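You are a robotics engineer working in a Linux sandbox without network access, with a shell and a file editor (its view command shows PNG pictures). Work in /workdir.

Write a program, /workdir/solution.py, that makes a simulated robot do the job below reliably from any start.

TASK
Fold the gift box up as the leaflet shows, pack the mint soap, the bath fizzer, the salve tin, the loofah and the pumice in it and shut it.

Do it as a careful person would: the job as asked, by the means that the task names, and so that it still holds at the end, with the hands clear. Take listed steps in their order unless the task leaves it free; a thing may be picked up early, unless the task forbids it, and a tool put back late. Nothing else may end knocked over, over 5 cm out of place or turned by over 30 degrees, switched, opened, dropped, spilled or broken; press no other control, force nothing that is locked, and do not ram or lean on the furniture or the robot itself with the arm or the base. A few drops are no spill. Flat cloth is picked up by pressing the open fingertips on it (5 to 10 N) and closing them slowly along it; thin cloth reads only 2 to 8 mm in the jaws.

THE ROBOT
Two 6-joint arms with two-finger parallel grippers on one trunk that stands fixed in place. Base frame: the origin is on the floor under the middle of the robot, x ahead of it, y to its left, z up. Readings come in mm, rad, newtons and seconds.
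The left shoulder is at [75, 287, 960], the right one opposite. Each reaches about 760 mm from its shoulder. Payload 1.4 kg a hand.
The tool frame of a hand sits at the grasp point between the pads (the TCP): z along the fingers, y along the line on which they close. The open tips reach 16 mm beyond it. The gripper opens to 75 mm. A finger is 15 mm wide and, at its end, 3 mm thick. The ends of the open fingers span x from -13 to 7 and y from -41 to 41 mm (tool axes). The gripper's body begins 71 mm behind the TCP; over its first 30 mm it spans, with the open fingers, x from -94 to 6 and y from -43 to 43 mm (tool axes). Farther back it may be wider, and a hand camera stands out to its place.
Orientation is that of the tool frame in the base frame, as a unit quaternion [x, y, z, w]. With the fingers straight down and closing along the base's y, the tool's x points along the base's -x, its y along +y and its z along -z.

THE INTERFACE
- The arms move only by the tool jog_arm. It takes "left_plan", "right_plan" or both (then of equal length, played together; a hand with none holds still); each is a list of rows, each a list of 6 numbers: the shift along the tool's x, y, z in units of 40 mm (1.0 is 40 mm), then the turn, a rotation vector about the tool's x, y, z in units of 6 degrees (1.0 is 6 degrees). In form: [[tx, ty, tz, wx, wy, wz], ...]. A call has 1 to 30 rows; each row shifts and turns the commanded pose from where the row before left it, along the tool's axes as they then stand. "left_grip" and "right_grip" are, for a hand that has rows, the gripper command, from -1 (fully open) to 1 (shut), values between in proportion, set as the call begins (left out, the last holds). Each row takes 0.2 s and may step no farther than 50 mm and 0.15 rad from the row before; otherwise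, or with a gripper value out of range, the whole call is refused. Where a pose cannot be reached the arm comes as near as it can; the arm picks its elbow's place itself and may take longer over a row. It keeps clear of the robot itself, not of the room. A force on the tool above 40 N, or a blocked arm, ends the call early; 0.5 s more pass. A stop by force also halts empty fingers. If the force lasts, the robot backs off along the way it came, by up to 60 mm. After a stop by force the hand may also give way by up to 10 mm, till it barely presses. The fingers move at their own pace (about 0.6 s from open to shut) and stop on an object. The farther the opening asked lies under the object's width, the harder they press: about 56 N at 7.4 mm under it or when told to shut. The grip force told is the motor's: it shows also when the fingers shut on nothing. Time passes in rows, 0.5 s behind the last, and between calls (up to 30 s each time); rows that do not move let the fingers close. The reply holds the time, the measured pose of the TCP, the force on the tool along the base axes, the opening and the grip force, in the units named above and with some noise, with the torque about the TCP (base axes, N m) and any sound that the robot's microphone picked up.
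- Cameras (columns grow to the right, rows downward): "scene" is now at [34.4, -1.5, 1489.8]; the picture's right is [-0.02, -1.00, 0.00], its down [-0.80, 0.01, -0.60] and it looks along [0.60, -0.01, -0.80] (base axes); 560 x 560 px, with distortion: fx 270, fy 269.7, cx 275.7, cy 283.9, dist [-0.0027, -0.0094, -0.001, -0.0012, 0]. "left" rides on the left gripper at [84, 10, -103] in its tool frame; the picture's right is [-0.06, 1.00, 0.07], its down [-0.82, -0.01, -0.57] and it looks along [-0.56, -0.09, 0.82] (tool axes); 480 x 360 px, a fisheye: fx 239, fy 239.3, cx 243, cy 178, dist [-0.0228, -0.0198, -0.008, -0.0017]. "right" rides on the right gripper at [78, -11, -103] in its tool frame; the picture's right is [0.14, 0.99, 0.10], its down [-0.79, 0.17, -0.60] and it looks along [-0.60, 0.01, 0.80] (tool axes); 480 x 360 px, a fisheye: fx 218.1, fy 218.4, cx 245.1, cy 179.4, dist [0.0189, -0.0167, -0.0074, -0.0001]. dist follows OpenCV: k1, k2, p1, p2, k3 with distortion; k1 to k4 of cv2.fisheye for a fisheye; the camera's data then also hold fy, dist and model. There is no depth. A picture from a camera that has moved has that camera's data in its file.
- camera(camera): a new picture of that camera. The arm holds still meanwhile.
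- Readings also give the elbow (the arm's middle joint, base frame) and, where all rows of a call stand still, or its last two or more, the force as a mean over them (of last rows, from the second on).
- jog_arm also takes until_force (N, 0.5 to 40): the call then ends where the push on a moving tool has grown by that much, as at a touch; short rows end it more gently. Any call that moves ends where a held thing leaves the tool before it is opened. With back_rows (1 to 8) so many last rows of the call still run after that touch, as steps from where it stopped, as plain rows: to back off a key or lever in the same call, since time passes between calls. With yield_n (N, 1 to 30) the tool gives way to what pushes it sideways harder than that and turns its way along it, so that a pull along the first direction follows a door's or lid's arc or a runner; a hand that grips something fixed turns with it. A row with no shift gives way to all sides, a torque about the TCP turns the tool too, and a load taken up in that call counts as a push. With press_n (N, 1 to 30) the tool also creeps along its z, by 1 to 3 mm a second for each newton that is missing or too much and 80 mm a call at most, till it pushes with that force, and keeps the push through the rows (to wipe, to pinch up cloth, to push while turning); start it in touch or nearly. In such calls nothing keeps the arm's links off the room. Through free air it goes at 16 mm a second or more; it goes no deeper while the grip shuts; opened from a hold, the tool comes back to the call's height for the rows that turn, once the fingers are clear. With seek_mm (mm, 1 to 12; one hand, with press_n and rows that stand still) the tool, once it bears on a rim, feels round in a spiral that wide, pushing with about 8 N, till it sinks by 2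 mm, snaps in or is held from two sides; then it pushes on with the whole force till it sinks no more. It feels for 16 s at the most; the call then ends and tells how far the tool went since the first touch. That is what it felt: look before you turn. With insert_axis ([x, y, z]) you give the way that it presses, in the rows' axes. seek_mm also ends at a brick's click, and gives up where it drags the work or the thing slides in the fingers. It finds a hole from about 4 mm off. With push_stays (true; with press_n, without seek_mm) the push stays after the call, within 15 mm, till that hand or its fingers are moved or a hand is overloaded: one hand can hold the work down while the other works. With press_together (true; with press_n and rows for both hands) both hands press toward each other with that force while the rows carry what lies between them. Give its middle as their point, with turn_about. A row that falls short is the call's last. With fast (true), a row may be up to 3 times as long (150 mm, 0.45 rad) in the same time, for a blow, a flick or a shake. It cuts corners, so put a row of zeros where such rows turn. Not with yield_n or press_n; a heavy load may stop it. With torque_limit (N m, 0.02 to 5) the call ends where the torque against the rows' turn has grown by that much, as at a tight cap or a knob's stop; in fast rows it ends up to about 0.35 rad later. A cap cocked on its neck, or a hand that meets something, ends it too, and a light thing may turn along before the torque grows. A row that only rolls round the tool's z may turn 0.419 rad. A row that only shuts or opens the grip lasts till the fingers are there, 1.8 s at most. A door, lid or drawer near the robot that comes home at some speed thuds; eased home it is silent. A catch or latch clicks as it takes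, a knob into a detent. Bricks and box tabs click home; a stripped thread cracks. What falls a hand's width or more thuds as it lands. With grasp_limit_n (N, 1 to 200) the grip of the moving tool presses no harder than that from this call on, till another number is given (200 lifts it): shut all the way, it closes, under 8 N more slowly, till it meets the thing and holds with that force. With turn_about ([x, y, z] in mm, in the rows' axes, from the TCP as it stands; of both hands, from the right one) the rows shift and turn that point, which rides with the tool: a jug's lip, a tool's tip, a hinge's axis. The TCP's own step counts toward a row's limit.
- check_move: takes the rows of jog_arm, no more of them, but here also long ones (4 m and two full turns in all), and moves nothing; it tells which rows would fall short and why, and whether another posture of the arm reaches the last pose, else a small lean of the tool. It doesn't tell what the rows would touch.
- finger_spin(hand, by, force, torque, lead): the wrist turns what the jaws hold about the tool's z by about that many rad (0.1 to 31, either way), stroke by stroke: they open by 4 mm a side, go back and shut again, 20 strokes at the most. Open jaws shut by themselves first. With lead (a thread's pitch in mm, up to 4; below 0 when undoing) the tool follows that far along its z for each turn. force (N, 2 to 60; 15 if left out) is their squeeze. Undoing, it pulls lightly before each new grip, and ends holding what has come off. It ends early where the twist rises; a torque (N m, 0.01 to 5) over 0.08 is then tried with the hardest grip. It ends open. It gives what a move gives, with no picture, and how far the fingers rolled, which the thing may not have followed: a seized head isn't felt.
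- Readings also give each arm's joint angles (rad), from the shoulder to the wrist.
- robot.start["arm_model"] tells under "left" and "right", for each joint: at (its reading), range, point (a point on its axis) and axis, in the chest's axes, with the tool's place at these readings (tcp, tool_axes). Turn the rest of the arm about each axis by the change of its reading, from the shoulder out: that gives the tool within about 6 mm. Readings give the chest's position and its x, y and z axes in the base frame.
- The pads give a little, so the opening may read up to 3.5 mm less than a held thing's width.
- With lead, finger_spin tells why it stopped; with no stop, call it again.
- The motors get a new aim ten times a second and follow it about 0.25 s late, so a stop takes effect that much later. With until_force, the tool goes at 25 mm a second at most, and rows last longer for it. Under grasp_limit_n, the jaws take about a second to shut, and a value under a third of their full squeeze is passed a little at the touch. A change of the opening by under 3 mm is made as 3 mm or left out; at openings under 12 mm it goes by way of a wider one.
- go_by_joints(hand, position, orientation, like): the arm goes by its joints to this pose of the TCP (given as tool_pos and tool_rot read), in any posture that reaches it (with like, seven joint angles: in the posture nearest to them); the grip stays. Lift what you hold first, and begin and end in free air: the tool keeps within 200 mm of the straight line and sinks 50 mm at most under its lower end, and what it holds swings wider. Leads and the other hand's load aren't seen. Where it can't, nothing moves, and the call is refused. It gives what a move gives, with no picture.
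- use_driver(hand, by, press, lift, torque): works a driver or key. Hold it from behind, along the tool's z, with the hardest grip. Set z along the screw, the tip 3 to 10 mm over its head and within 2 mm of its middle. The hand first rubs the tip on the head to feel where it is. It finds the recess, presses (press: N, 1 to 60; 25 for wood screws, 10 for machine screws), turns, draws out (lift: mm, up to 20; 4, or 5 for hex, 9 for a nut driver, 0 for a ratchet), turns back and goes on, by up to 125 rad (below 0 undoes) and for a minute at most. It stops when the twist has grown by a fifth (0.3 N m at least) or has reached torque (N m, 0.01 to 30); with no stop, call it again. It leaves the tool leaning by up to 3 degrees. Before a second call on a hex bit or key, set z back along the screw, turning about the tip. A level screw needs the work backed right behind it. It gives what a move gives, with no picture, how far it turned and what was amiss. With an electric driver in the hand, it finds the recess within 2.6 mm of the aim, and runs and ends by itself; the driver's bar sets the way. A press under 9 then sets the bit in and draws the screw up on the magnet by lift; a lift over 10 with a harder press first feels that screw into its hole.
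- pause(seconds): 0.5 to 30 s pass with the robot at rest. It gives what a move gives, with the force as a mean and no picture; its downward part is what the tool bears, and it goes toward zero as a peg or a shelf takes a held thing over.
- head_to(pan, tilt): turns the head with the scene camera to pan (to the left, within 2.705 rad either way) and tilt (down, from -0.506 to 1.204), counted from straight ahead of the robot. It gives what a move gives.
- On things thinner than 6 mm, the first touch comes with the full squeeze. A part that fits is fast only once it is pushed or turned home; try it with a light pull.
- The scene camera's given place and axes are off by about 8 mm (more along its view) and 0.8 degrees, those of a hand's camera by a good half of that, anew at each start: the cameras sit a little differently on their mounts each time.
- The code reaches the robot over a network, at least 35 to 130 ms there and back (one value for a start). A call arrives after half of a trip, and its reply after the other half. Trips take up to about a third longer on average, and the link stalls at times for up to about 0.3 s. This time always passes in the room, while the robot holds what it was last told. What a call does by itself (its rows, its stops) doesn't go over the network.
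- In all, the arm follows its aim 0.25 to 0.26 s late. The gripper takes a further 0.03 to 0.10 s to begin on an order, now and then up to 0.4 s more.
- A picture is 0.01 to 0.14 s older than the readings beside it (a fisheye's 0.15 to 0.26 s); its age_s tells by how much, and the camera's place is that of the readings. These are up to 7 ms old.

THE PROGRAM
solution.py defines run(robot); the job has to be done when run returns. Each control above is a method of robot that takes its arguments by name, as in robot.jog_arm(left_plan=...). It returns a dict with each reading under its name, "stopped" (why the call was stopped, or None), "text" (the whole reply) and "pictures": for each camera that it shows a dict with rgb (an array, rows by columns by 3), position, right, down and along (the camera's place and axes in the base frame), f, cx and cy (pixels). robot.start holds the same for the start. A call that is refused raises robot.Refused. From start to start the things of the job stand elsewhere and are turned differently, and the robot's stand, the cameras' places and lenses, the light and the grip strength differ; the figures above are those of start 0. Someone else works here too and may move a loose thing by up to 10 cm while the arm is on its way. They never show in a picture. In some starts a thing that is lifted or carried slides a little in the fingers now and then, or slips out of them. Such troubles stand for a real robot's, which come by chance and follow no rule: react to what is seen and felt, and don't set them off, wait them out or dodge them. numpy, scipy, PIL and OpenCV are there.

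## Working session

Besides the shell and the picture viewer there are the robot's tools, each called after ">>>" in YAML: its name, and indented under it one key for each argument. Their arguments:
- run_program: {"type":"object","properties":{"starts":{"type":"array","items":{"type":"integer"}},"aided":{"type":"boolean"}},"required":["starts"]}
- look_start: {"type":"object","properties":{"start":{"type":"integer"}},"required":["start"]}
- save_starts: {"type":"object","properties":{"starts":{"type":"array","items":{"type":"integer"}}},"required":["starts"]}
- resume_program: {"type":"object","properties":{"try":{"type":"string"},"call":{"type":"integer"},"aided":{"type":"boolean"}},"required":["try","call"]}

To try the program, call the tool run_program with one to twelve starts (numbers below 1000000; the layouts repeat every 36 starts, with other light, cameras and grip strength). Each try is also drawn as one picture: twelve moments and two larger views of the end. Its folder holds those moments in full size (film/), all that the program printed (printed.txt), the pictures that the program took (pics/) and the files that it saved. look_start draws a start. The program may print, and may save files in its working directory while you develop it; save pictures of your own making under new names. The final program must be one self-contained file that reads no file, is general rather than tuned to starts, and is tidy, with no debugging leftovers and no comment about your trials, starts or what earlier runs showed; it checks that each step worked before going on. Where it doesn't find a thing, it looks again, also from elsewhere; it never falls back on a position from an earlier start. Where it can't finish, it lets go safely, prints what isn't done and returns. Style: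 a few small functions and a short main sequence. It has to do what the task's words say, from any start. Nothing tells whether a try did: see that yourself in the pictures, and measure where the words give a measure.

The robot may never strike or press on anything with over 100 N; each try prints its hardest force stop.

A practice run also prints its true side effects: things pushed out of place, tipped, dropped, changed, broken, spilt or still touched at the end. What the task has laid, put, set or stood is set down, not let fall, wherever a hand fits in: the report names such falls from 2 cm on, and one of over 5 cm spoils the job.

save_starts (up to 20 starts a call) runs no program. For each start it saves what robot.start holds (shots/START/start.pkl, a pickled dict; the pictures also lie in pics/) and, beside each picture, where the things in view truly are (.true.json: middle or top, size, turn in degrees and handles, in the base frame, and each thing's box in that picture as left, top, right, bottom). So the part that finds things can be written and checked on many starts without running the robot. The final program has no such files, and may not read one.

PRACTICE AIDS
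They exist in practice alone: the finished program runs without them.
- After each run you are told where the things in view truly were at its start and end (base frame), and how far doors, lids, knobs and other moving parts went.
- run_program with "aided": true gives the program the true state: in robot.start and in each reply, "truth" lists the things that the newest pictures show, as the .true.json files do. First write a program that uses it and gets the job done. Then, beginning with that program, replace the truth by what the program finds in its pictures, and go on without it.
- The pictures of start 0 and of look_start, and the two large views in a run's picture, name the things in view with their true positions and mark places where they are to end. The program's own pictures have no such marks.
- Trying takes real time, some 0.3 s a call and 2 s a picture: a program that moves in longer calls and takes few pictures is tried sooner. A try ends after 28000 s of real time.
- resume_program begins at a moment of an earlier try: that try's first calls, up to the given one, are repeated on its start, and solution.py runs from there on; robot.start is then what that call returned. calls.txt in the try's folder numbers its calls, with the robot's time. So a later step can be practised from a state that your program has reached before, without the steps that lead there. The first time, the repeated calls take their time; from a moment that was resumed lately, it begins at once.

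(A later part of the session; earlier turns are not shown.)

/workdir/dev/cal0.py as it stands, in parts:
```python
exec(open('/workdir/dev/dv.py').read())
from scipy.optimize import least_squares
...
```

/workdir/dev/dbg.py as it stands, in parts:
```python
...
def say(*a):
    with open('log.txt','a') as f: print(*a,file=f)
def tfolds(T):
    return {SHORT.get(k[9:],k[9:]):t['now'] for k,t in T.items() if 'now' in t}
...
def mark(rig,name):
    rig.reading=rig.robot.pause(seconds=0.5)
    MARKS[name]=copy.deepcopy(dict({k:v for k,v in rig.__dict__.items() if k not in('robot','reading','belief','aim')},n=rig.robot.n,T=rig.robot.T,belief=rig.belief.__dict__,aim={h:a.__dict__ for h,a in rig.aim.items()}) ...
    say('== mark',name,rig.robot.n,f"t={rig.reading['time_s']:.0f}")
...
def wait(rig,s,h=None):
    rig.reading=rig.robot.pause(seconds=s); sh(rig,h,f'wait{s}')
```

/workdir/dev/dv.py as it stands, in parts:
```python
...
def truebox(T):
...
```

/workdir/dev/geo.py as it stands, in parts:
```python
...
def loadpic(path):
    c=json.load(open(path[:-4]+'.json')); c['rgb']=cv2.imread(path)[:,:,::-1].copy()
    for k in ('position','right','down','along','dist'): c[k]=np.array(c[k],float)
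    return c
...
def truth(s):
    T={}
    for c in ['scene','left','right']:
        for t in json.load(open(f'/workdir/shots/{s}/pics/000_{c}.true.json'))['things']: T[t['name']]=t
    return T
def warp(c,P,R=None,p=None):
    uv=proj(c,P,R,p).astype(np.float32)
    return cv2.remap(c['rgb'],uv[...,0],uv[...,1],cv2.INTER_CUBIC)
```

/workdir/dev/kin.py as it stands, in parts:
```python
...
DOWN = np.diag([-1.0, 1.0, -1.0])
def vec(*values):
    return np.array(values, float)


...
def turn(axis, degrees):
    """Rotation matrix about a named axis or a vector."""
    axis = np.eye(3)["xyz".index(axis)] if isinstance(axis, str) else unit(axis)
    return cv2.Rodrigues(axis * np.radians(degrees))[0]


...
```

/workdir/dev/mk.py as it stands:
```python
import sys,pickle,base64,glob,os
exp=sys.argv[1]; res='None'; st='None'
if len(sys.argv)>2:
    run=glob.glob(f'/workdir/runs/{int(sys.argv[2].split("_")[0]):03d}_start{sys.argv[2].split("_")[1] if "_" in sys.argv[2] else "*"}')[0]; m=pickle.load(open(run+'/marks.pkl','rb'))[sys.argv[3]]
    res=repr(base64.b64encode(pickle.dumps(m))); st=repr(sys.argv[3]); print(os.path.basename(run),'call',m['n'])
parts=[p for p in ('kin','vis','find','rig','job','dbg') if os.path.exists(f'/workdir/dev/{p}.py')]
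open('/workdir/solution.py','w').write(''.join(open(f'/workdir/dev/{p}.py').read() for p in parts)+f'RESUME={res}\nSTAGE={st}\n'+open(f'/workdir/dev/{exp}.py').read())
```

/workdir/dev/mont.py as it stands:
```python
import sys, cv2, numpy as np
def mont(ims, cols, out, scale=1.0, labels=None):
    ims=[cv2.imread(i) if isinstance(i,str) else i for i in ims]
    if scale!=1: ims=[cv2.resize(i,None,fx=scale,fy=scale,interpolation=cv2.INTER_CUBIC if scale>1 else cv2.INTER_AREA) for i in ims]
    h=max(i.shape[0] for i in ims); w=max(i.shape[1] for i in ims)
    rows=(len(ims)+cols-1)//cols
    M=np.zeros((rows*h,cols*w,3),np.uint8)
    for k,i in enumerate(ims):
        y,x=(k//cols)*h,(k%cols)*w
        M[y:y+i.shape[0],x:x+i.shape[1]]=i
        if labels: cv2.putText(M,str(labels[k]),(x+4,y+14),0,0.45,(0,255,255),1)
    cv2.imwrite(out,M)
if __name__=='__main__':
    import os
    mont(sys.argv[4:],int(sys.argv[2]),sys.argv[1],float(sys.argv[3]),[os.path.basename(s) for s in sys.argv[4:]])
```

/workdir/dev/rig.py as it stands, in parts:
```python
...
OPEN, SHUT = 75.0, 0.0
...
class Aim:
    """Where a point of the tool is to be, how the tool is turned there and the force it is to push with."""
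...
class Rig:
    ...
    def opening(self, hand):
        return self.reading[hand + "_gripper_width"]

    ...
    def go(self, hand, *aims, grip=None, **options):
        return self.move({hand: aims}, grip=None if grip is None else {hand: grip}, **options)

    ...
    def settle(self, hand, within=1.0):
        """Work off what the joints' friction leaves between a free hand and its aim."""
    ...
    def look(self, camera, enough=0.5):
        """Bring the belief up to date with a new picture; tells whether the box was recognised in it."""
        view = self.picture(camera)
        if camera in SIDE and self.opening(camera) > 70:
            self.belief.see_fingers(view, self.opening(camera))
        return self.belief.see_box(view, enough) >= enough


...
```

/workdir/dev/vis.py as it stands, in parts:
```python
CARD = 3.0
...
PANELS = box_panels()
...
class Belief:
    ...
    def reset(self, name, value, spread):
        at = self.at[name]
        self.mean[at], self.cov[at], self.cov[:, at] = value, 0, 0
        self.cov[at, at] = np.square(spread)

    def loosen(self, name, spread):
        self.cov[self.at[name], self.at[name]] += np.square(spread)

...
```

```bash
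cd /workdir
cat dev/geo.py; cat dev/dv.py | head -60; python3 - <<'E'
import json,collections,glob
c=collections.Counter()
for s in range(36):
    names=set()
    for f in glob.glob(f'/workdir/shots/{s}/pics/*.true.json'):
        names|={t['name'] for t in json.load(open(f))['things']}
    c.update(names)
print(c)
E
```

```text
import numpy as np, cv2, json, pickle
from scipy.spatial.transform import Rotation as Rot
def loadpic(path):
    c=json.load(open(path[:-4]+'.json')); c['rgb']=cv2.imread(path)[:,:,::-1].copy()
    for k in ('position','right','down','along','dist'): c[k]=np.array(c[k],float)
    return c
def camR(c):
    R=np.array([c['right'],c['down'],c['along']]).T
    u,_,v=np.linalg.svd(R); return u@v
def proj(c,P,R=None,p=None):
    R=camR(c) if R is None else R; p=c['position'] if p is None else p
    X=(np.asarray(P,float)-p)@R; d=c['dist']
    if c['model']=='fisheye':
        r=np.hypot(X[...,0],X[...,1])+1e-9; t=np.arctan2(r,X[...,2]); t2=t*t
        s=t*(1+t2*(d[0]+t2*(d[1]+t2*(d[2]+t2*d[3]))))/r
        s=np.where(t>1.3,1e3,s)
        x,y=X[...,0]*s,X[...,1]*s
    else:
        a,b=X[...,0]/X[...,2],X[...,1]/X[...,2]; r=a*a+b*b; k=1+r*(d[0]+r*(d[1]+r*d[4]))
        x=a*k+2*d[2]*a*b+d[3]*(r+2*a*a); y=b*k+d[2]*(r+2*b*b)+2*d[3]*a*b
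    return np.stack([c['f']*x+c['cx'],c['fy']*y+c['cy']],-1)
def truth(s):
    T={}
    for c in ['scene','left','right']:
        for t in json.load(open(f'/workdir/shots/{s}/pics/000_{c}.true.json'))['things']: T[t['name']]=t
    return T
def warp(c,P,R=None,p=None):
    uv=proj(c,P,R,p).astype(np.float32)
    return cv2.remap(c['rgb'],uv[...,0],uv[...,1],cv2.INTER_CUBIC)
import sys,pickle,json,glob; sys.path.insert(0,'/workdir/dev')
from mont import mont
from geo import loadpic,truth
for _f in ('kin','vis'): exec(open(f'/workdir/dev/{_f}.py').read())
np.set_printoptions(precision=2,suppress=True,linewidth=200)
def draw(view,R,t,folds,s=2):
    im=cv2.resize(view.rgb[:,:,::-1].astype(np.uint8),None,fx=s,fy=s,interpolation=cv2.INTER_CUBIC)
    f=lambda p:np.round((p+.5)*s*16-8).astype(np.int32)
    for (_,_,_,o),(Rp,tp) in zip(PANELS.values(),panel_frames(folds).values()):
        ring=np.array([np.linspace(vec(*a,1.5),vec(*b,1.5),8) for a,b in zip(o,o[1:]+o[:1])]).reshape(-1,3)
        ov=im.copy(); cv2.polylines(ov,[f(view.pixels((ring@Rp.T+tp)@R.T+t))],True,(255,0,0),1,cv2.LINE_AA,4); im=cv2.addWeighted(ov,.5,im,.5,0)
    if hasattr(view,'debug'):
        px,n,o,c=view.debug[:4]
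        for p,k,oo in zip(px+n*o[:,None],c,o): cv2.circle(im,tuple(map(int,f(p))),20,(0,160,0) if k>.3 and abs(oo)<1.2 else (0,0,255),-1,cv2.LINE_AA,4)
    return im
def truebox(T):
    T={k.replace('gift box ',''):v for k,v in T.items()}
    b=T['gift box']; yaw=b['yaw']+90
    loc={'front wall':(-76.5,0),'left side':(0,96.5),'right side':(0,-96.5),'back wall':(76.5,0)}
    A=[(0,0)];B=[b['centre'][:2]]
    for k,v in loc.items():
        if k in T and np.linalg.norm(turn('z',yaw)[:2,:2]@v+b['centre'][:2]-T[k]['pivot'][:2])<2.5: A.append(v);B.append(T[k]['pivot'][:2])
    A=np.array(A,float);B=np.array(B,float)
    if len(A)>2:
        a=A-A.mean(0);c=B-B.mean(0); y2=np.degrees(np.arctan2((a[:,0]*c[:,1]-a[:,1]*c[:,0]).sum(),(a*c).sum())); yaw=yaw+0.6*((y2-yaw+180)%360-180)
    R=turn('z',yaw); return R,vec(*(B.mean(0)-R[:2,:2]@A.mean(0)),(b['centre'][2]-1.5+b['foot_top_z'][0])/2)
Counter({'bath fizzer': 36, 'gift box': 36, 'loofah': 36, 'gift box inside': 36, 'pumice': 36, 'salve tin': 36, 'mint soap': 36, 'gift box front wall': 36, 'gift box wall top': 36, 'gift box inner wall': 35, 'gift box right front ear': 35, 'gift box right side': 35, 'gift box back wall': 31, 'gift box left front ear': 29, 'gift box left side': 28, 'treats board': 25, 'gift box right back ear': 21, 'gift box left back ear': 8, 'gift box right lid wing': 4, 'gift box lid': 1})
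```

```bash
cd /workdir; cat > /tmp/top.py <<'E'
exec(open('/workdir/dev/dv.py').read())
from geo import warp
ims=[]
for s in range(36):
    T=truth(s); R,p=truebox(T); c=loadpic(f'/workdir/shots/{s}/pics/000_scene.png')
    k=4.0
    xs=np.arange(900,0,-k); ys=np.arange(750,-550,-k)
    P=np.stack([*np.meshgrid(xs,ys,indexing='ij'),np.full((len(xs),len(ys)),p[2])],-1)
    im=warp(c,P)[:,:,::-1].copy()
    f=lambda q:np.round(np.stack([(750-q[...,1])/k,(900-q[...,0])/k],-1)).astype(np.int32)
    for _,_,_,o in PANELS.values():
        cv2.polylines(im,[f(np.c_[np.array(o),np.zeros(len(o))]@R.T+p)],True,(255,0,0),1)
    for n in ('bath fizzer','loofah','pumice','salve tin','mint soap'): cv2.circle(im,tuple(map(int,f(np.array(T[n]['centre'])))),5,(0,255,0),1)
    for y in (300,-300): cv2.circle(im,tuple(map(int,f(vec(60,y)))),3,(0,0,255),-1)
    cv2.putText(im,str(s),(3,18),0,.6,(0,0,255),2)
    ims.append(im)
for h in range(2):
    cv2.imwrite(f'/tmp/top{h}.png',np.vstack([np.hstack((ims+ims)[h*20+r*4:h*20+r*4+4]) for r in range(5-h)]))
E
python3 /tmp/top.py
```

```text
(no output)
```

View /tmp/top0.png

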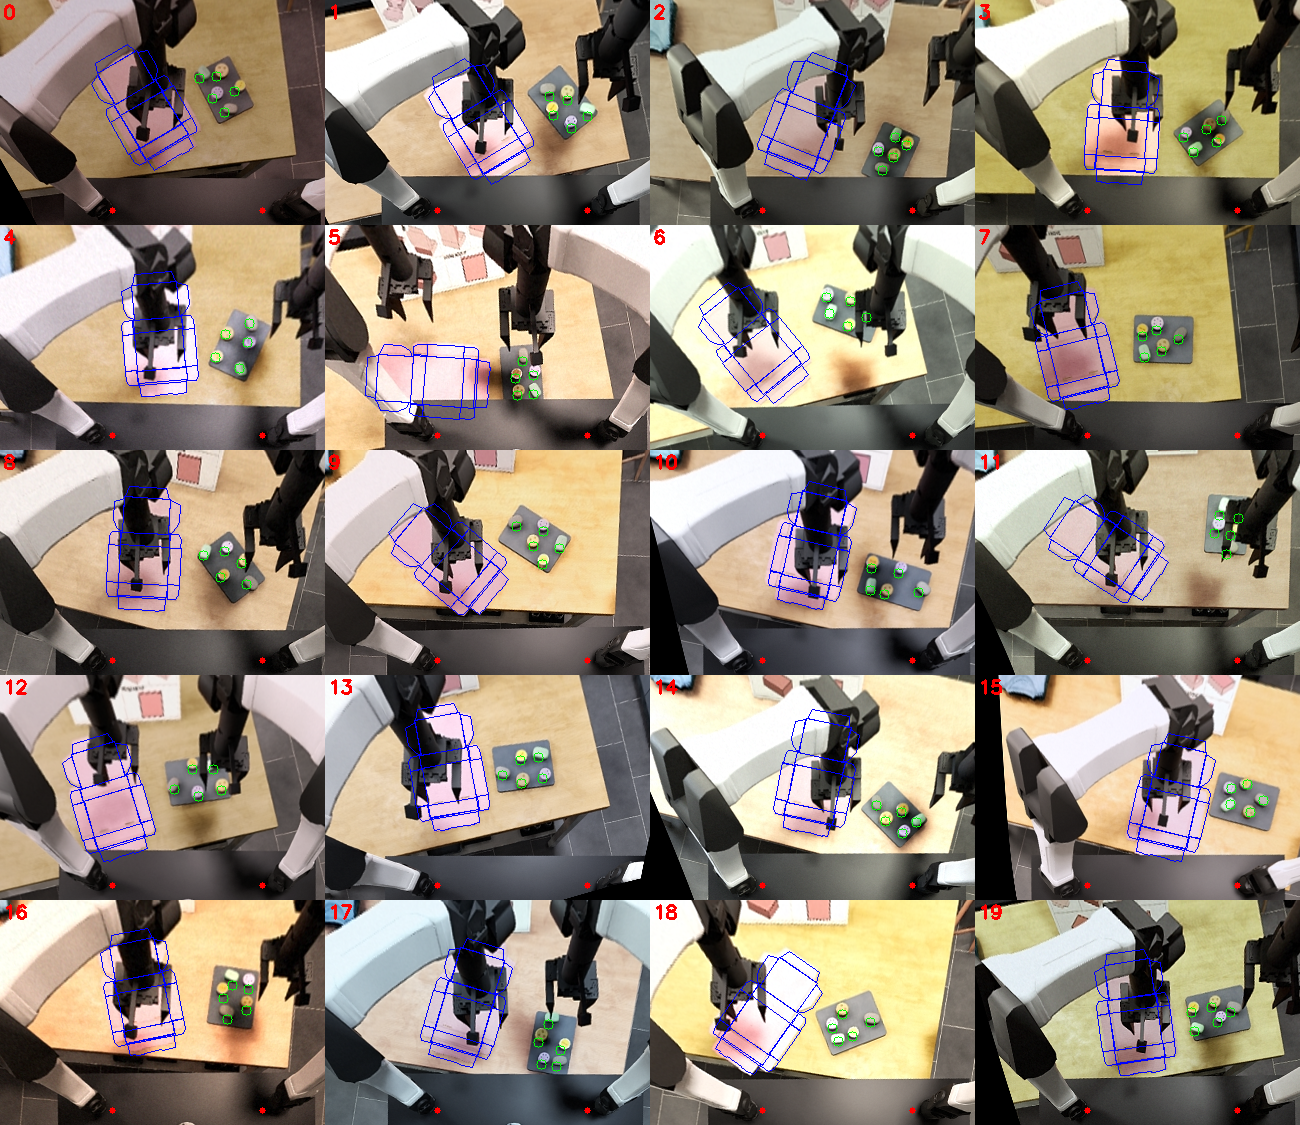

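View /tmp/top1.png

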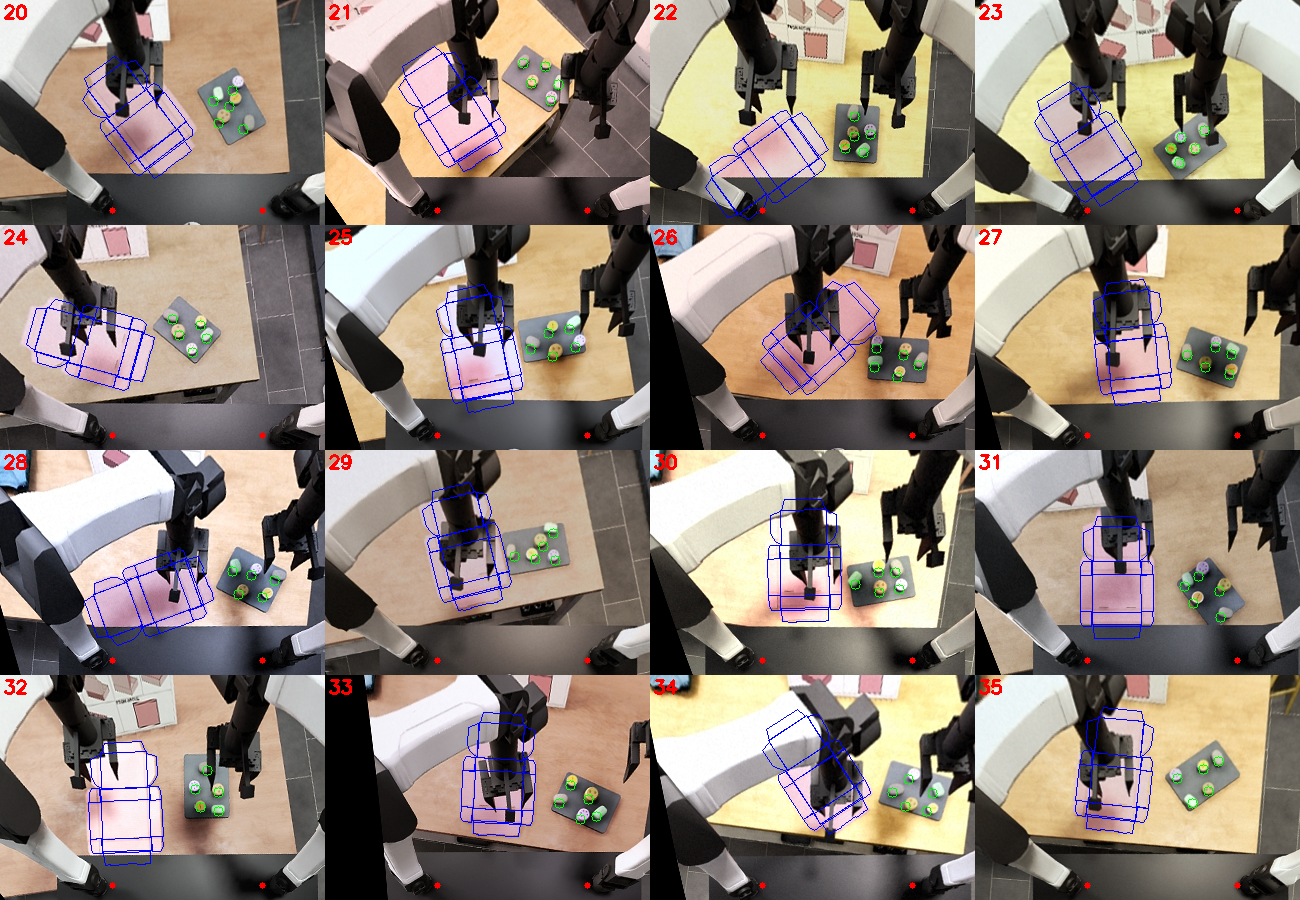

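```bash
cd /workdir
cat > dev/e5.py <<'E'
O=hand_turn
def crease(rig,hand,hinge,out,width,flip=1,press=24,squeeze=17,lean=50):
    out=vec(*out,0); axis=np.cross(out,(0,0,1))
    R0=np.array([np.cross(flip*out,(0,0,-1)),flip*out,(0,0,-1)]).T
    foot=vec(*hinge,CARD)+out*(width+5-OPEN-3)
    def at(tilt,opening=OPEN,force=0,lift=0,share=0):
        p=vec(0,-flip*(opening/2+3),16); d=vec(0,flip*share,0); R=turn(axis,tilt)@R0
        return Aim(foot+(0,0,lift)+R@d,R,(0,0,-force),p+d)
    rig.go(hand,at(-2.3,lift=30),grip=OPEN); rig.look(hand)
    rig.go(hand,at(-2.3,lift=6)); rig.settle(hand)
    rig.go(hand,at(-2.3),at(-2.3,force=press,share=12),speed=60)
    for k in range(3):
        rig.go(hand,at(-2.3,70,press,share=12),grip=0,grasp_limit_n=squeeze)
        rig.go(hand,at(10,70,press,share=-10))
        rig.go(hand,at(25,68,press,share=-10))
        rig.go(hand,at(lean,60,press))
        if 5<rig.opening(hand)<25: break
        rig.go(hand,at(lean,OPEN,press*.6),grip=OPEN)
        rig.go(hand,at(-2.3,OPEN,press,share=12))
    wait(rig,4,hand)
    rig.go(hand,at(lean,OPEN,press*.5),grip=OPEN)
    rig.go(hand,at(5,OPEN,5),at(5),at(5,lift=70))
def main(rig):
    rig.go('right',Aim((0,-20,60),O(10,10,35)),Aim((0,-330,150),DOWN),grip=OPEN)
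    crease(rig,'left',(0,96.5),(0,1),49.5)
    mark(rig,'up')
E
python3 dev/mk.py e5 10_27 held
```

```text
010_start27 call 27
```

>>> resume_program:
  try: "010_start27"
  call: 27
  aided: true

```text
start 27: the program ran to its end; ended at 87 s after 29 calls; force stops 0; side effects: none; picture: runs/017_start27/film.png
truly, at the start (base frame, mm): gift box middle [368.0, 120.0, 733.0], turned -84.0 degrees; mint soap middle [384.0, -274.0, 752.0], turned 57.0 degrees; gift box inside top [370.0, 121.0, 735.0], turned -84.0 degrees; bath fizzer middle [412.0, -210.0, 752.0], turned -143.0 degrees; salve tin middle [305.0, -267.0, 752.0], turned -82.0 degrees; loofah middle [333.0, -169.0, 753.0]; pumice middle [378.0, -97.0, 753.0], turned 0.0 degrees; gift box front wall middle [267.0, 110.0, 733.0], turned to -0.0 degrees (shut 90.0, open 0.0); gift box wall top middle [240.0, 107.0, 733.0], turned to -0.0 degrees (shut 90.0, open 0.0); gift box inner wall middle [212.0, 104.0, 733.0], turned to -0.0 degrees (shut 90.0, open 0.0); treats board middle [362.0, -198.0, 736.0], turned 159.0 degrees; gift box right front ear middle [279.0, -11.0, 733.0], turned to -0.0 degrees (shut 90.0, open 0.0); gift box right side middle [381.0, 0.0, 733.0], turned to 0.0 degrees (shut 90.0, open 0.0); gift box left front ear middle [253.0, 230.0, 733.0], turned to -0.0 degrees (shut 90.0, open 0.0); gift box left side middle [355.0, 241.0, 733.0], turned to 0.0 degrees (shut 90.0, open 0.0); gift box back wall middle [469.0, 131.0, 733.0], turned to -0.0 degrees (shut 90.0, open 0.0)
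truly, at the end (base frame, mm): gift box middle [367.0, 111.0, 733.0], turned -83.0 degrees; mint soap middle [384.0, -274.0, 752.0], turned 57.0 degrees; gift box inside top [369.0, 111.0, 735.0], turned -83.0 degrees; bath fizzer middle [412.0, -210.0, 752.0], turned -143.0 degrees; salve tin middle [305.0, -267.0, 752.0], turned -82.0 degrees; loofah middle [333.0, -169.0, 753.0]; pumice middle [378.0, -97.0, 753.0], turned 0.0 degrees; gift box left side middle [353.0, 229.0, 744.0], turned to 24.5 degrees (shut 90.0, open 0.0); gift box left back ear middle [453.0, 241.0, 743.0], turned to 0.0 degrees (shut 90.0, open 0.0); gift box left front ear middle [251.0, 217.0, 743.0], turned to 0.0 degrees (shut 90.0, open 0.0); treats board middle [362.0, -198.0, 736.0], turned 159.0 degrees; gift box back wall middle [468.0, 123.0, 733.0], turned to 0.0 degrees (shut 90.0, open 0.0); gift box front wall middle [267.0, 99.0, 733.0], turned to 0.0 degrees (shut 90.0, open 0.0); gift box wall top middle [239.0, 96.0, 733.0], turned to -0.0 degrees (shut 90.0, open 0.0); gift box left lid wing middle [553.0, 245.0, 733.0], turned to 0.0 degrees (shut 90.0, open 0.0); gift box inner wall middle [212.0, 92.0, 733.0], turned to -0.0 degrees (shut 90.0, open 0.0)
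truly, parts that move: gift box front wall turns from 90 (shut) to 0 (open) degrees: -0 at the start, -0 to -0 on the way, 0 at the end; gift box wall top turns from 90 (shut) to 0 (open) degrees: -0 at the start, -0 to -0 on the way, -0 at the end; gift box inner wall turns from 90 (shut) to 0 (open) degrees: -0 at the start, -0 to -0 on the way, -0 at the end; gift box right front ear turns from 90 (shut) to 0 (open) degrees: -0 at the start, -0 to -0 on the way, 0 at the end; gift box right side turns from 90 (shut) to 0 (open) degrees: 0 at the start, 0 to 0.1 on the way, 0.1 at the end; gift box left front ear turns from 90 (shut) to 0 (open) degrees: -0 at the start, -0 to -0 on the way, 0 at the end; gift box left side turns from 90 (shut) to 0 (open) degrees: 0 at the start, 0 to 66.5 on the way, 24.5 at the end; gift box back wall turns from 90 (shut) to 0 (open) degrees: -0 at the start, -0 to -0 on the way, 0 at the end
```

```bash
cd /workdir; dev/L
```

```text
28 r [0 -330 150] [-2.8 -329.6 144.7] F [0 0 -2] w75 | [-0.1 -18.3 -1.] 0.4 
29 l [0 73 33] [-1.5 73.9 33.3] F [-2 2 0] w75 | [-0.1 -18.3 -1.] 0.4 
31 see left #0 0.44 0.5s [366. 122.2 732.4 6.6] err [-0.1 -18.3 -0.9] 0.4 
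32 l [0 73 9] [0.8 72.9 10.3] F [0 0 2] w75 | [-0.1 -18.3 -0.9] 0.4 
33 l [0 73 9] [-0.3 72.6 9.2] F [-3 1 2] w75 | [-0.1 -18.3 -0.9] 0.4 
34 l [0 85 3] [0.2 86.4 2.1] F [2 0 24] w75 | [-0.1 -18.3 -0.9] 0.4 
35 l [0 85 3] [0.8 84.2 2.6] F [2 -1 22] w53 | [-0.5 -13.2 -0.9] 0.4 
36 l [0 63 1] [0.2 60.7 -0.4] F [-2 2 23] w53 | [-0.5 -13.2 -0.9] 0.4 ls=14
37 l [0 64 -1] [2.6 57.3 -9.1] F [0 -2 20] w29 | [0.4 -13.4 -0.9] 0.4 ls=9.0
38 l [0 73 3] [4. 62.5 -20.1] F [2 -1 16] w0 | [0.6 -12.4 -0.9] 0.4 ls=9.0
39 l [0 73 3] [1.2 82.3 2.6] F [0 2 15] w74 | [0.6 -12.4 -0.9] 0.4 ls=9.0
40 l [0 85 3] [1.2 96. 2.7] F [2 3 25] w74 | [0.6 -12.4 -0.9] 0.4 ls=9.0
41 l [0 85 3] [1. 89. 2.3] F [2 1 24] w52 | [0.7 -11.4 -0.9] 0.4 ls=9.0
42 l [0 63 1] [1.6 65.7 -1.2] F [1 -1 22] w47 | [0.7 -11.4 -0.9] 0.4 ls=22
43 l [0 64 -1] [2. 66.4 -6.5] F [0 1 20] w46 | [0.7 -11.4 -0.9] 0.4 ls=36
44 l [0 73 3] [2.5 79.3 -3.8] F [0 4 22] w45 | [0.7 -11.4 -0.9] 0.4 ls=62
45 l [0 73 3] [2.5 84.3 2.9] F [3 -1 12] w74 | [0.7 -11.4 -0.9] 0.4 ls=28
46 l [0 85 3] [2.4 98.6 2.8] F [1 1 24] w75 | [0.7 -11.4 -0.9] 0.4 ls=21
47 l [0 85 3] [1.8 92.5 2.7] F [1 3 27] w55 | [0.8 -10.4 -0.9] 0.4 ls=20
48 l [0 63 1] [2.4 66.7 -1.7] F [2 0 21] w46 | [0.8 -10.4 -0.9] 0.4 ls=26
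49 l [0 64 -1] [2.2 67.3 -6.5] F [0 2 21] w45 | [0.8 -10.4 -0.9] 0.4 ls=41
50 l [0 73 3] [2.8 79.9 -4.] F [1 3 21] w44 | [0.8 -10.4 -0.9] 0.4 ls=66
51 l [0 73 3] [2.7 85.2 3.] F [2 1 13] w74 | [0.8 -10.4 -0.9] 0.4 ls=31
52 l [0 85 3] [1.8 99.6 2.6] F [2 2 25] w75 | [0.8 -10.4 -0.9] 0.4 ls=24
53 wait4 l [0 85 3] [2.1 99.4 2.8] F [2 3 24] w75 | [-0.2 -10.3 -0.9] 0.4 ls=24
54 l [0 73 3] [2.8 84.7 3.1] F [-2 7 10] w74 | [-0.2 -10.3 -0.9] 0.4 ls=24
55 l [0 73 73] [-0.9 75.7 68.7] F [0 0 -3] w75 | [-0.3 -11.3 -0.9] 0.4 ls=24
== mark up 56 t=86
```

```bash
cd /workdir; python3 - <<'E'
s=open('dev/e5.py').read()
s=s.replace("rig.go('right',Aim((0,-20,60),O(10,10,35)),Aim((0,-330,150),DOWN),grip=OPEN)","rig.go('right',Aim((0,-20,3),O(10,10,35)),Aim((0,-20,60),O(10,10,35)),Aim((0,-330,150),DOWN)); rig.belief.loosen('box',[5,5,0,1])")
open('dev/e5.py','w').write(s)
E
python3 dev/mk.py e5 10_27 held
```

```text
010_start27 call 27
```

>>> resume_program:
  try: "010_start27"
  call: 27
  aided: true

```text
start 27: the program ran to its end; ended at 65 s after 14 calls; force stops 0; side effects: none; picture: runs/018_start27/film.png
truly, at the start (base frame, mm): gift box middle [368.0, 120.0, 733.0], turned -84.0 degrees; mint soap middle [384.0, -274.0, 752.0], turned 57.0 degrees; gift box inside top [370.0, 121.0, 735.0], turned -84.0 degrees; bath fizzer middle [412.0, -210.0, 752.0], turned -143.0 degrees; salve tin middle [305.0, -267.0, 752.0], turned -82.0 degrees; loofah middle [333.0, -169.0, 753.0]; pumice middle [378.0, -97.0, 753.0], turned 0.0 degrees; gift box front wall middle [267.0, 110.0, 733.0], turned to -0.0 degrees (shut 90.0, open 0.0); gift box wall top middle [240.0, 107.0, 733.0], turned to -0.0 degrees (shut 90.0, open 0.0); gift box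 inner wall middle [212.0, 104.0, 733.0], turned to -0.0 degrees (shut 90.0, open 0.0); treats board middle [362.0, -198.0, 736.0], turned 159.0 degrees; gift box right front ear middle [279.0, -11.0, 733.0], turned to -0.0 degrees (shut 90.0, open 0.0); gift box right side middle [381.0, 0.0, 733.0], turned to 0.0 degrees (shut 90.0, open 0.0); gift box left front ear middle [253.0, 230.0, 733.0], turned to -0.0 degrees (shut 90.0, open 0.0); gift box left side middle [355.0, 241.0, 733.0], turned to 0.0 degrees (shut 90.0, open 0.0); gift box back wall middle [469.0, 131.0, 733.0], turned to -0.0 degrees (shut 90.0, open 0.0)
truly, at the end (base frame, mm): gift box middle [368.0, 122.0, 733.0], turned -84.0 degrees; mint soap middle [384.0, -274.0, 752.0], turned 57.0 degrees; gift box inside top [370.0, 122.0, 735.0], turned -84.0 degrees; bath fizzer middle [412.0, -210.0, 752.0], turned -143.0 degrees; salve tin middle [305.0, -267.0, 752.0], turned -82.0 degrees; loofah middle [333.0, -169.0, 753.0]; pumice middle [378.0, -97.0, 753.0], turned 0.0 degrees; gift box left side middle [355.0, 242.0, 739.0], turned to 12.6 degrees (shut 90.0, open 0.0); gift box left back ear middle [456.0, 252.0, 739.0], turned to 0.0 degrees (shut 90.0, open 0.0); gift box left front ear middle [254.0, 231.0, 739.0], turned to 0.0 degrees (shut 90.0, open 0.0); treats board middle [362.0, -198.0, 736.0], turned 159.0 degrees; gift box back wall middle [469.0, 133.0, 733.0], turned to -0.0 degrees (shut 90.0, open 0.0); gift box front wall middle [267.0, 111.0, 733.0], turned to 0.0 degrees (shut 90.0, open 0.0); gift box wall top middle [240.0, 108.0, 733.0], turned to -0.0 degrees (shut 90.0, open 0.0); gift box inner wall middle [212.0, 106.0, 733.0], turned to -0.0 degrees (shut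 90.0, open 0.0); gift box left lid wing middle [556.0, 253.0, 733.0], turned to 0.0 degrees (shut 90.0, open 0.0)
truly, parts that move: gift box front wall turns from 90 (shut) to 0 (open) degrees: -0 at the start, -0 to -0 on the way, 0 at the end; gift box wall top turns from 90 (shut) to 0 (open) degrees: -0 at the start, -0 to -0 on the way, -0 at the end; gift box inner wall turns from 90 (shut) to 0 (open) degrees: -0 at the start, -0 to -0 on the way, -0 at the end; gift box right front ear turns from 90 (shut) to 0 (open) degrees: -0 at the start, -0 to -0 on the way, 0 at the end; gift box right side turns from 90 (shut) to 0 (open) degrees: 0 at the start, 0 to 0 on the way, 0 at the end; gift box left front ear turns from 90 (shut) to 0 (open) degrees: -0 at the start, -0 to -0 on the way, 0 at the end; gift box left side turns from 90 (shut) to 0 (open) degrees: 0 at the start, 0 to 18.8 on the way, 12.6 at the end; gift box back wall turns from 90 (shut) to 0 (open) degrees: -0 at the start, -0 to -0 on the way, -0 at the end
```

```bash
cd /workdir; dev/L
```

```text
28 r [0 -330 150] [-3.1 -329.1 144.9] F [-6 -1 -2] w0 | [1.9 -1.5 -1.] -0.6 
29 l [0 73 33] [-1.6 74. 33.5] F [-4 2 1] w75 | [1.9 -1.5 -1.] -0.6 
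31 see left #0 0.85 0.3s [368.3 122.1 732.5 6.3] err [-0.4 -1.1 -1.] -0.3 
32 l [0 73 9] [-0.3 72.6 10.1] F [1 0 1] w75 | [-0.4 -1.1 -1.] -0.3 
33 l [0 85 3] [-0.7 85.2 2.2] F [-1 1 24] w75 | [-0.4 -1.1 -1.] -0.3 
34 l [0 85 3] [-0.7 86.8 2.1] F [-2 1 23] w71 | [-0.3 -0.1 -1.] -0.3 
35 l [0 63 1] [-0.4 64. 0.5] F [0 2 23] w69 | [-0.3 -0.1 -1.] -0.3 ls=19
36 l [0 64 -1] [0.9 57.7 -5.] F [3 -3 21] w51 | [-0.3 -0.1 -1.] -0.3 ls=13
37 l [0 73 3] [0.9 58.5 -13.3] F [-2 1 21] w18 | [-0.3 -0.1 -1.] -0.3 ls=13
38 wait4 l [0 73 3] [2.6 52.8 -19.7] F [0 -2 17] w0 | [-0.3 -0.1 -1.] -0.3 ls=13
39 l [0 73 3] [-0.2 72.9 3.3] F [5 -5 9] w74 | [-0.3 -0.1 -1.] -0.3 ls=13
40 l [0 73 73] [-2.4 74.4 70.] F [1 0 -2] w75 | [-0.3 -0.1 -1.] -0.3 ls=13
== mark up 41 t=65
```

```bash
cd /workdir; python3 - <<'E'
s=open('dev/e5.py').read()
a=s.index("    for k in range(3):"); b=s.index("    wait(rig,4,hand)")
s=s[:a]+"""    for tilt,gap in ((18,58),(lean,35),(lean,0),(lean,0)):
        rig.go(hand,at(-2.3,70,press,share=12),grip=gap,grasp_limit_n=squeeze)
        rig.go(hand,at(10,70,press,share=-10),at(tilt,max(gap+8,40),press))
        if 5<rig.opening(hand)<25: break
        rig.go(hand,at(tilt,OPEN,press*.6),grip=OPEN)
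        rig.go(hand,at(-2.3,OPEN,press,share=12))
"""+s[b:]
open('dev/e5.py','w').write(s)
E
python3 dev/mk.py e5 10_27 held
```

```text
010_start27 call 27
```

>>> resume_program:
  try: "010_start27"
  call: 27
  aided: true

```text
start 27: the program ran to its end; ended at 84 s after 27 calls; force stops 1, the hardest at 41 N; side effects: none; picture: runs/019_start27/film.png
truly, at the start (base frame, mm): gift box middle [368.0, 120.0, 733.0], turned -84.0 degrees; mint soap middle [384.0, -274.0, 752.0], turned 57.0 degrees; gift box inside top [370.0, 121.0, 735.0], turned -84.0 degrees; bath fizzer middle [412.0, -210.0, 752.0], turned -143.0 degrees; salve tin middle [305.0, -267.0, 752.0], turned -82.0 degrees; loofah middle [333.0, -169.0, 753.0]; pumice middle [378.0, -97.0, 753.0], turned 0.0 degrees; gift box front wall middle [267.0, 110.0, 733.0], turned to -0.0 degrees (shut 90.0, open 0.0); gift box wall top middle [240.0, 107.0, 733.0], turned to -0.0 degrees (shut 90.0, open 0.0); gift box inner wall middle [212.0, 104.0, 733.0], turned to -0.0 degrees (shut 90.0, open 0.0); treats board middle [362.0, -198.0, 736.0], turned 159.0 degrees; gift box right front ear middle [279.0, -11.0, 733.0], turned to -0.0 degrees (shut 90.0, open 0.0); gift box right side middle [381.0, 0.0, 733.0], turned to 0.0 degrees (shut 90.0, open 0.0); gift box left front ear middle [253.0, 230.0, 733.0], turned to -0.0 degrees (shut 90.0, open 0.0); gift box left side middle [355.0, 241.0, 733.0], turned to 0.0 degrees (shut 90.0, open 0.0); gift box back wall middle [469.0, 131.0, 733.0], turned to -0.0 degrees (shut 90.0, open 0.0)
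truly, at the end (base frame, mm): gift box middle [369.0, 117.0, 733.0], turned -84.0 degrees; mint soap middle [384.0, -274.0, 752.0], turned 57.0 degrees; gift box inside top [371.0, 117.0, 735.0], turned -84.0 degrees; bath fizzer middle [412.0, -210.0, 752.0], turned -143.0 degrees; salve tin middle [305.0, -267.0, 752.0], turned -82.0 degrees; loofah middle [333.0, -169.0, 753.0]; pumice middle [378.0, -97.0, 753.0], turned 0.0 degrees; gift box left side middle [357.0, 232.0, 748.0], turned to 35.6 degrees (shut 90.0, open 0.0); gift box left back ear middle [457.0, 243.0, 748.0], turned to 0.0 degrees (shut 90.0, open 0.0); gift box left front ear middle [255.0, 221.0, 748.0], turned to 0.0 degrees (shut 90.0, open 0.0); treats board middle [362.0, -198.0, 736.0], turned 159.0 degrees; gift box back wall middle [470.0, 127.0, 733.0], turned to -0.0 degrees (shut 90.0, open 0.0); gift box front wall middle [268.0, 106.0, 733.0], turned to 0.1 degrees (shut 90.0, open 0.0); gift box wall top middle [241.0, 103.0, 733.0], turned to -0.0 degrees (shut 90.0, open 0.0); gift box left lid wing middle [556.0, 248.0, 733.0], turned to 0.0 degrees (shut 90.0, open 0.0); gift box inner wall middle [213.0, 100.0, 733.0], turned to -0.0 degrees (shut 90.0, open 0.0)
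truly, parts that move: gift box front wall turns from 90 (shut) to 0 (open) degrees: -0 at the start, -0 to 0.1 on the way, 0.1 at the end; gift box wall top turns from 90 (shut) to 0 (open) degrees: -0 at the start, -0 to -0 on the way, -0 at the end; gift box inner wall turns from 90 (shut) to 0 (open) degrees: -0 at the start, -0 to -0 on the way, -0 at the end; gift box right front ear turns from 90 (shut) to 0 (open) degrees: -0 at the start, -0 to -0 on the way, 0 at the end; gift box right side turns from 90 (shut) to 0 (open) degrees: 0 at the start, 0 to 0 on the way, 0 at the end; gift box left front ear turns from 90 (shut) to 0 (open) degrees: -0 at the start, -0 to -0 on the way, 0 at the end; gift box left side turns from 90 (shut) to 0 (open) degrees: 0 at the start, 0 to 77.4 on the way, 35.6 at the end; gift box back wall turns from 90 (shut) to 0 (open) degrees: -0 at the start, -0 to 0.1 on the way, -0 at the end
```

```bash
cd /workdir; dev/L
```

```text
28 r [0 -330 150] [-3.1 -329.1 144.9] F [-6 -1 -2] w0 | [1.9 -1.5 -1.] -0.6 
29 l [0 73 33] [-1.6 73.9 33.3] F [-2 2 0] w75 | [1.9 -1.5 -1.] -0.6 
31 see left #0 0.88 0.2s [368.1 122.2 732.4 6.3] err [-0.3 -1.2 -0.9] -0.3 
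32 l [0 73 9] [-1.4 72.9 10.] F [-3 1 1] w75 | [-0.3 -1.2 -0.9] -0.3 
33 l [0 73 9] [-0.4 72.4 9.5] F [-2 0 0] w75 | [-0.3 -1.2 -0.9] -0.3 
34 l [0 85 3] [-0. 86.1 2.6] F [1 1 23] w75 | [-0.3 -1.2 -0.9] -0.3 
35 l [0 85 3] [-0.4 86.4 2.4] F [1 0 24] w70 | [-0.3 -1.2 -0.9] -0.3 
36 l [0 73 3] [-0.1 74.5 2.7] F [0 1 23] w67 | [-0.3 -1.2 -0.9] -0.3 ls=30
37 l [0 73 3] [0.4 74.2 3.4] F [1 -2 16] w74 | [-0.3 -1.2 -0.9] -0.3 ls=9.2
38 l [0 85 3] [-0.2 87.6 2.5] F [2 0 25] w75 | [-0.3 -1.2 -0.9] -0.3 ls=9.2
39 l [0 85 3] [-0.4 87.1 2.6] F [-2 2 24] w69 | [-0.2 -0.2 -0.9] -0.3 ls=9.2
40 l [0 73 3] [-0.9 89.2 2.9] F [-3 9 18] w46 | [0.5 -3.3 -0.9] -0.3 ls=70
41 l [0 73 3] [-0.8 89.2 3.] F [4 -1 10] w74 | [0.4 -4.3 -0.9] -0.3 ls=40
 !! 42 stopped stopped in row 6 (left hand): the force on the tool passed its limit at 41 N (the readings are from after the stop); the commanded pose is now the measured one
42 l [-3 132 25] [-3.2 131.8 24.6] F [2 -1 -1] w75 | [0.4 -4.3 -0.9] -0.3 ls=39
43 l [0 85 3] [-2.3 99.9 2.6] F [2 4 26] w62 | [0.5 -3.3 -0.9] -0.3 ls=39
44 l [0 73 3] [-2.3 91. 2.9] F [-4 11 25] w42 | [0.5 -3.3 -0.9] -0.3 ls=77
45 l [0 73 3] [-2.4 90.8 2.6] F [-2 4 15] w74 | [0.5 -3.3 -0.9] -0.3 ls=40
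46 l [0 85 3] [-1.8 103.6 2.7] F [2 4 27] w75 | [0.4 -4.3 -0.9] -0.3 ls=38
47 l [0 85 3] [-1.4 101.2 2.7] F [0 5 30] w64 | [0.5 -3.3 -0.9] -0.3 ls=38
48 l [0 73 3] [-1.3 91.2 3.2] F [2 4 22] w43 | [0.5 -3.3 -0.9] -0.3 ls=74
49 l [0 73 3] [-1.2 90.8 2.6] F [2 -1 11] w74 | [0.4 -4.3 -0.9] -0.3 ls=40
50 l [0 85 3] [-2.1 104. 2.8] F [4 2 27] w74 | [0.4 -4.3 -0.9] -0.3 ls=36
51 wait4 l [0 85 3] [-0.8 103.8 2.8] F [2 3 26] w75 | [0.4 -4.3 -0.9] -0.3 ls=36
52 l [0 73 3] [-1. 89.3 2.9] F [-2 7 12] w74 | [0.4 -4.3 -0.9] -0.3 ls=36
53 l [0 73 73] [0.7 74.1 66.7] F [-1 1 -1] w75 | [0.3 -5.3 -0.9] -0.3 ls=36
== mark up 54 t=84
```

```bash
cd /workdir; cat > dev/e5.py <<'E'
O=hand_turn
def crease(rig,hand,name,hinge,out,width,flip=1,press=24,lean=48):
    out=vec(*out,0); axis=np.cross(out,(0,0,1))
    R0=np.array([np.cross(flip*out,(0,0,-1)),flip*out,(0,0,-1)]).T
    def at(tilt,opening=OPEN,force=0,lift=0,share=0):
        p=vec(0,-flip*(opening/2+3),16); d=vec(0,flip*share,0); R=turn(axis,tilt)@R0
        return Aim(foot+(0,0,lift)+R@d,R,(0,0,-force),p+d)
    for k in range(5):
        th=tfolds(rig.robot.T)[name]; say('stroke',k,th)
        if th>80: break
        foot=vec(*hinge,CARD)+out*max(width*np.cos(np.radians(th))+5+th/20-OPEN-3,-42)
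        rig.go(hand,at(-2.3,lift=30),grip=OPEN); rig.belief.loosen('box',[3,3,0,1]); rig.belief.reset(name,th*1.1,th/4); rig.look(hand)
        rig.go(hand,at(-2.3,lift=6)); rig.settle(hand)
        rig.go(hand,at(-2.3),at(-2.3,force=press,share=12 if th<6 else 0),speed=60)
        rig.go(hand,at(-2.3,70,press,share=12 if th<6 else 0),grip=58 if th<6 else 0,grasp_limit_n=17 if th<6 else 10 if th<30 else 12)
        for tilt in (18,) if th<6 else (16,32,lean,lean):
            rig.go(hand,at(tilt,rig.opening(hand)-4,press))
        if rig.opening(hand)<30: wait(rig,3,hand)
        rig.go(hand,at(tilt,rig.opening(hand),10))
        rig.go(hand,at(tilt,OPEN,8),at(0,OPEN,5),at(0),at(0,lift=30),grip=OPEN)
def main(rig):
    rig.go('right',Aim((0,-20,3),O(10,10,35)),Aim((0,-20,60),O(10,10,35)),Aim((0,-330,150),DOWN)); rig.belief.loosen('box',[5,5,0,1])
    crease(rig,'left','left side',(0,96.5),(0,1),49.5)
    mark(rig,'up')
E
python3 dev/mk.py e5 10_27 held
```

```text
010_start27 call 27
```

>>> resume_program:
  try: "010_start27"
  call: 27
  aided: true

```text
start 27: the program ran to its end; ended at 94 s after 42 calls; force stops 0; side effects: none; picture: runs/020_start27/film.png
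truly, at the start (base frame, mm): gift box middle [368.0, 120.0, 733.0], turned -84.0 degrees; mint soap middle [384.0, -274.0, 752.0], turned 57.0 degrees; gift box inside top [370.0, 121.0, 735.0], turned -84.0 degrees; bath fizzer middle [412.0, -210.0, 752.0], turned -143.0 degrees; salve tin middle [305.0, -267.0, 752.0], turned -82.0 degrees; loofah middle [333.0, -169.0, 753.0]; pumice middle [378.0, -97.0, 753.0], turned 0.0 degrees; gift box front wall middle [267.0, 110.0, 733.0], turned to -0.0 degrees (shut 90.0, open 0.0); gift box wall top middle [240.0, 107.0, 733.0], turned to -0.0 degrees (shut 90.0, open 0.0); gift box inner wall middle [212.0, 104.0, 733.0], turned to -0.0 degrees (shut 90.0, open 0.0); treats board middle [362.0, -198.0, 736.0], turned 159.0 degrees; gift box right front ear middle [279.0, -11.0, 733.0], turned to -0.0 degrees (shut 90.0, open 0.0); gift box right side middle [381.0, 0.0, 733.0], turned to 0.0 degrees (shut 90.0, open 0.0); gift box left front ear middle [253.0, 230.0, 733.0], turned to -0.0 degrees (shut 90.0, open 0.0); gift box left side middle [355.0, 241.0, 733.0], turned to 0.0 degrees (shut 90.0, open 0.0); gift box back wall middle [469.0, 131.0, 733.0], turned to -0.0 degrees (shut 90.0, open 0.0)
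truly, at the end (base frame, mm): gift box middle [373.0, 100.0, 733.0], turned -84.0 degrees; mint soap middle [384.0, -274.0, 752.0], turned 57.0 degrees; gift box inside top [374.0, 100.0, 735.0], turned -84.0 degrees; bath fizzer middle [412.0, -210.0, 752.0], turned -143.0 degrees; salve tin middle [305.0, -267.0, 752.0], turned -82.0 degrees; loofah middle [333.0, -169.0, 753.0]; pumice middle [378.0, -97.0, 753.0], turned 0.0 degrees; gift box left side middle [362.0, 200.0, 758.0], turned to 80.9 degrees (shut 90.0, open 0.0); gift box left back ear middle [462.0, 211.0, 757.0], turned to 0.1 degrees (shut 90.0, open 0.0); gift box left front ear middle [260.0, 188.0, 758.0], turned to 0.0 degrees (shut 90.0, open 0.0); gift box back wall middle [473.0, 111.0, 733.0], turned to -0.0 degrees (shut 90.0, open 0.0); gift box front wall middle [272.0, 89.0, 733.0], turned to 0.2 degrees (shut 90.0, open 0.0); treats board middle [362.0, -198.0, 736.0], turned 159.0 degrees; gift box wall top middle [244.0, 86.0, 733.0], turned to -0.0 degrees (shut 90.0, open 0.0); gift box inner wall middle [217.0, 83.0, 734.0], turned to -0.0 degrees (shut 90.0, open 0.0); gift box left lid wing middle [560.0, 232.0, 733.0], turned to 0.0 degrees (shut 90.0, open 0.0)
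truly, parts that move: gift box front wall turns from 90 (shut) to 0 (open) degrees: -0 at the start, -0 to 0.5 on the way, 0.2 at the end; gift box wall top turns from 90 (shut) to 0 (open) degrees: -0 at the start, -0 to -0 on the way, -0 at the end; gift box inner wall turns from 90 (shut) to 0 (open) degrees: -0 at the start, -0 to -0 on the way, -0 at the end; gift box right front ear turns from 90 (shut) to 0 (open) degrees: -0 at the start, -0 to -0 on the way, 0 at the end; gift box right side turns from 90 (shut) to 0 (open) degrees: 0 at the start, 0 to 0 on the way, 0 at the end; gift box left front ear turns from 90 (shut) to 0 (open) degrees: -0 at the start, -11.3 to -0 on the way, 0 at the end; gift box left side turns from 90 (shut) to 0 (open) degrees: 0 at the start, 0 to 141.5 on the way, 80.9 at the end; gift box back wall turns from 90 (shut) to 0 (open) degrees: -0 at the start, -0 to -0 on the way, -0 at the end
```

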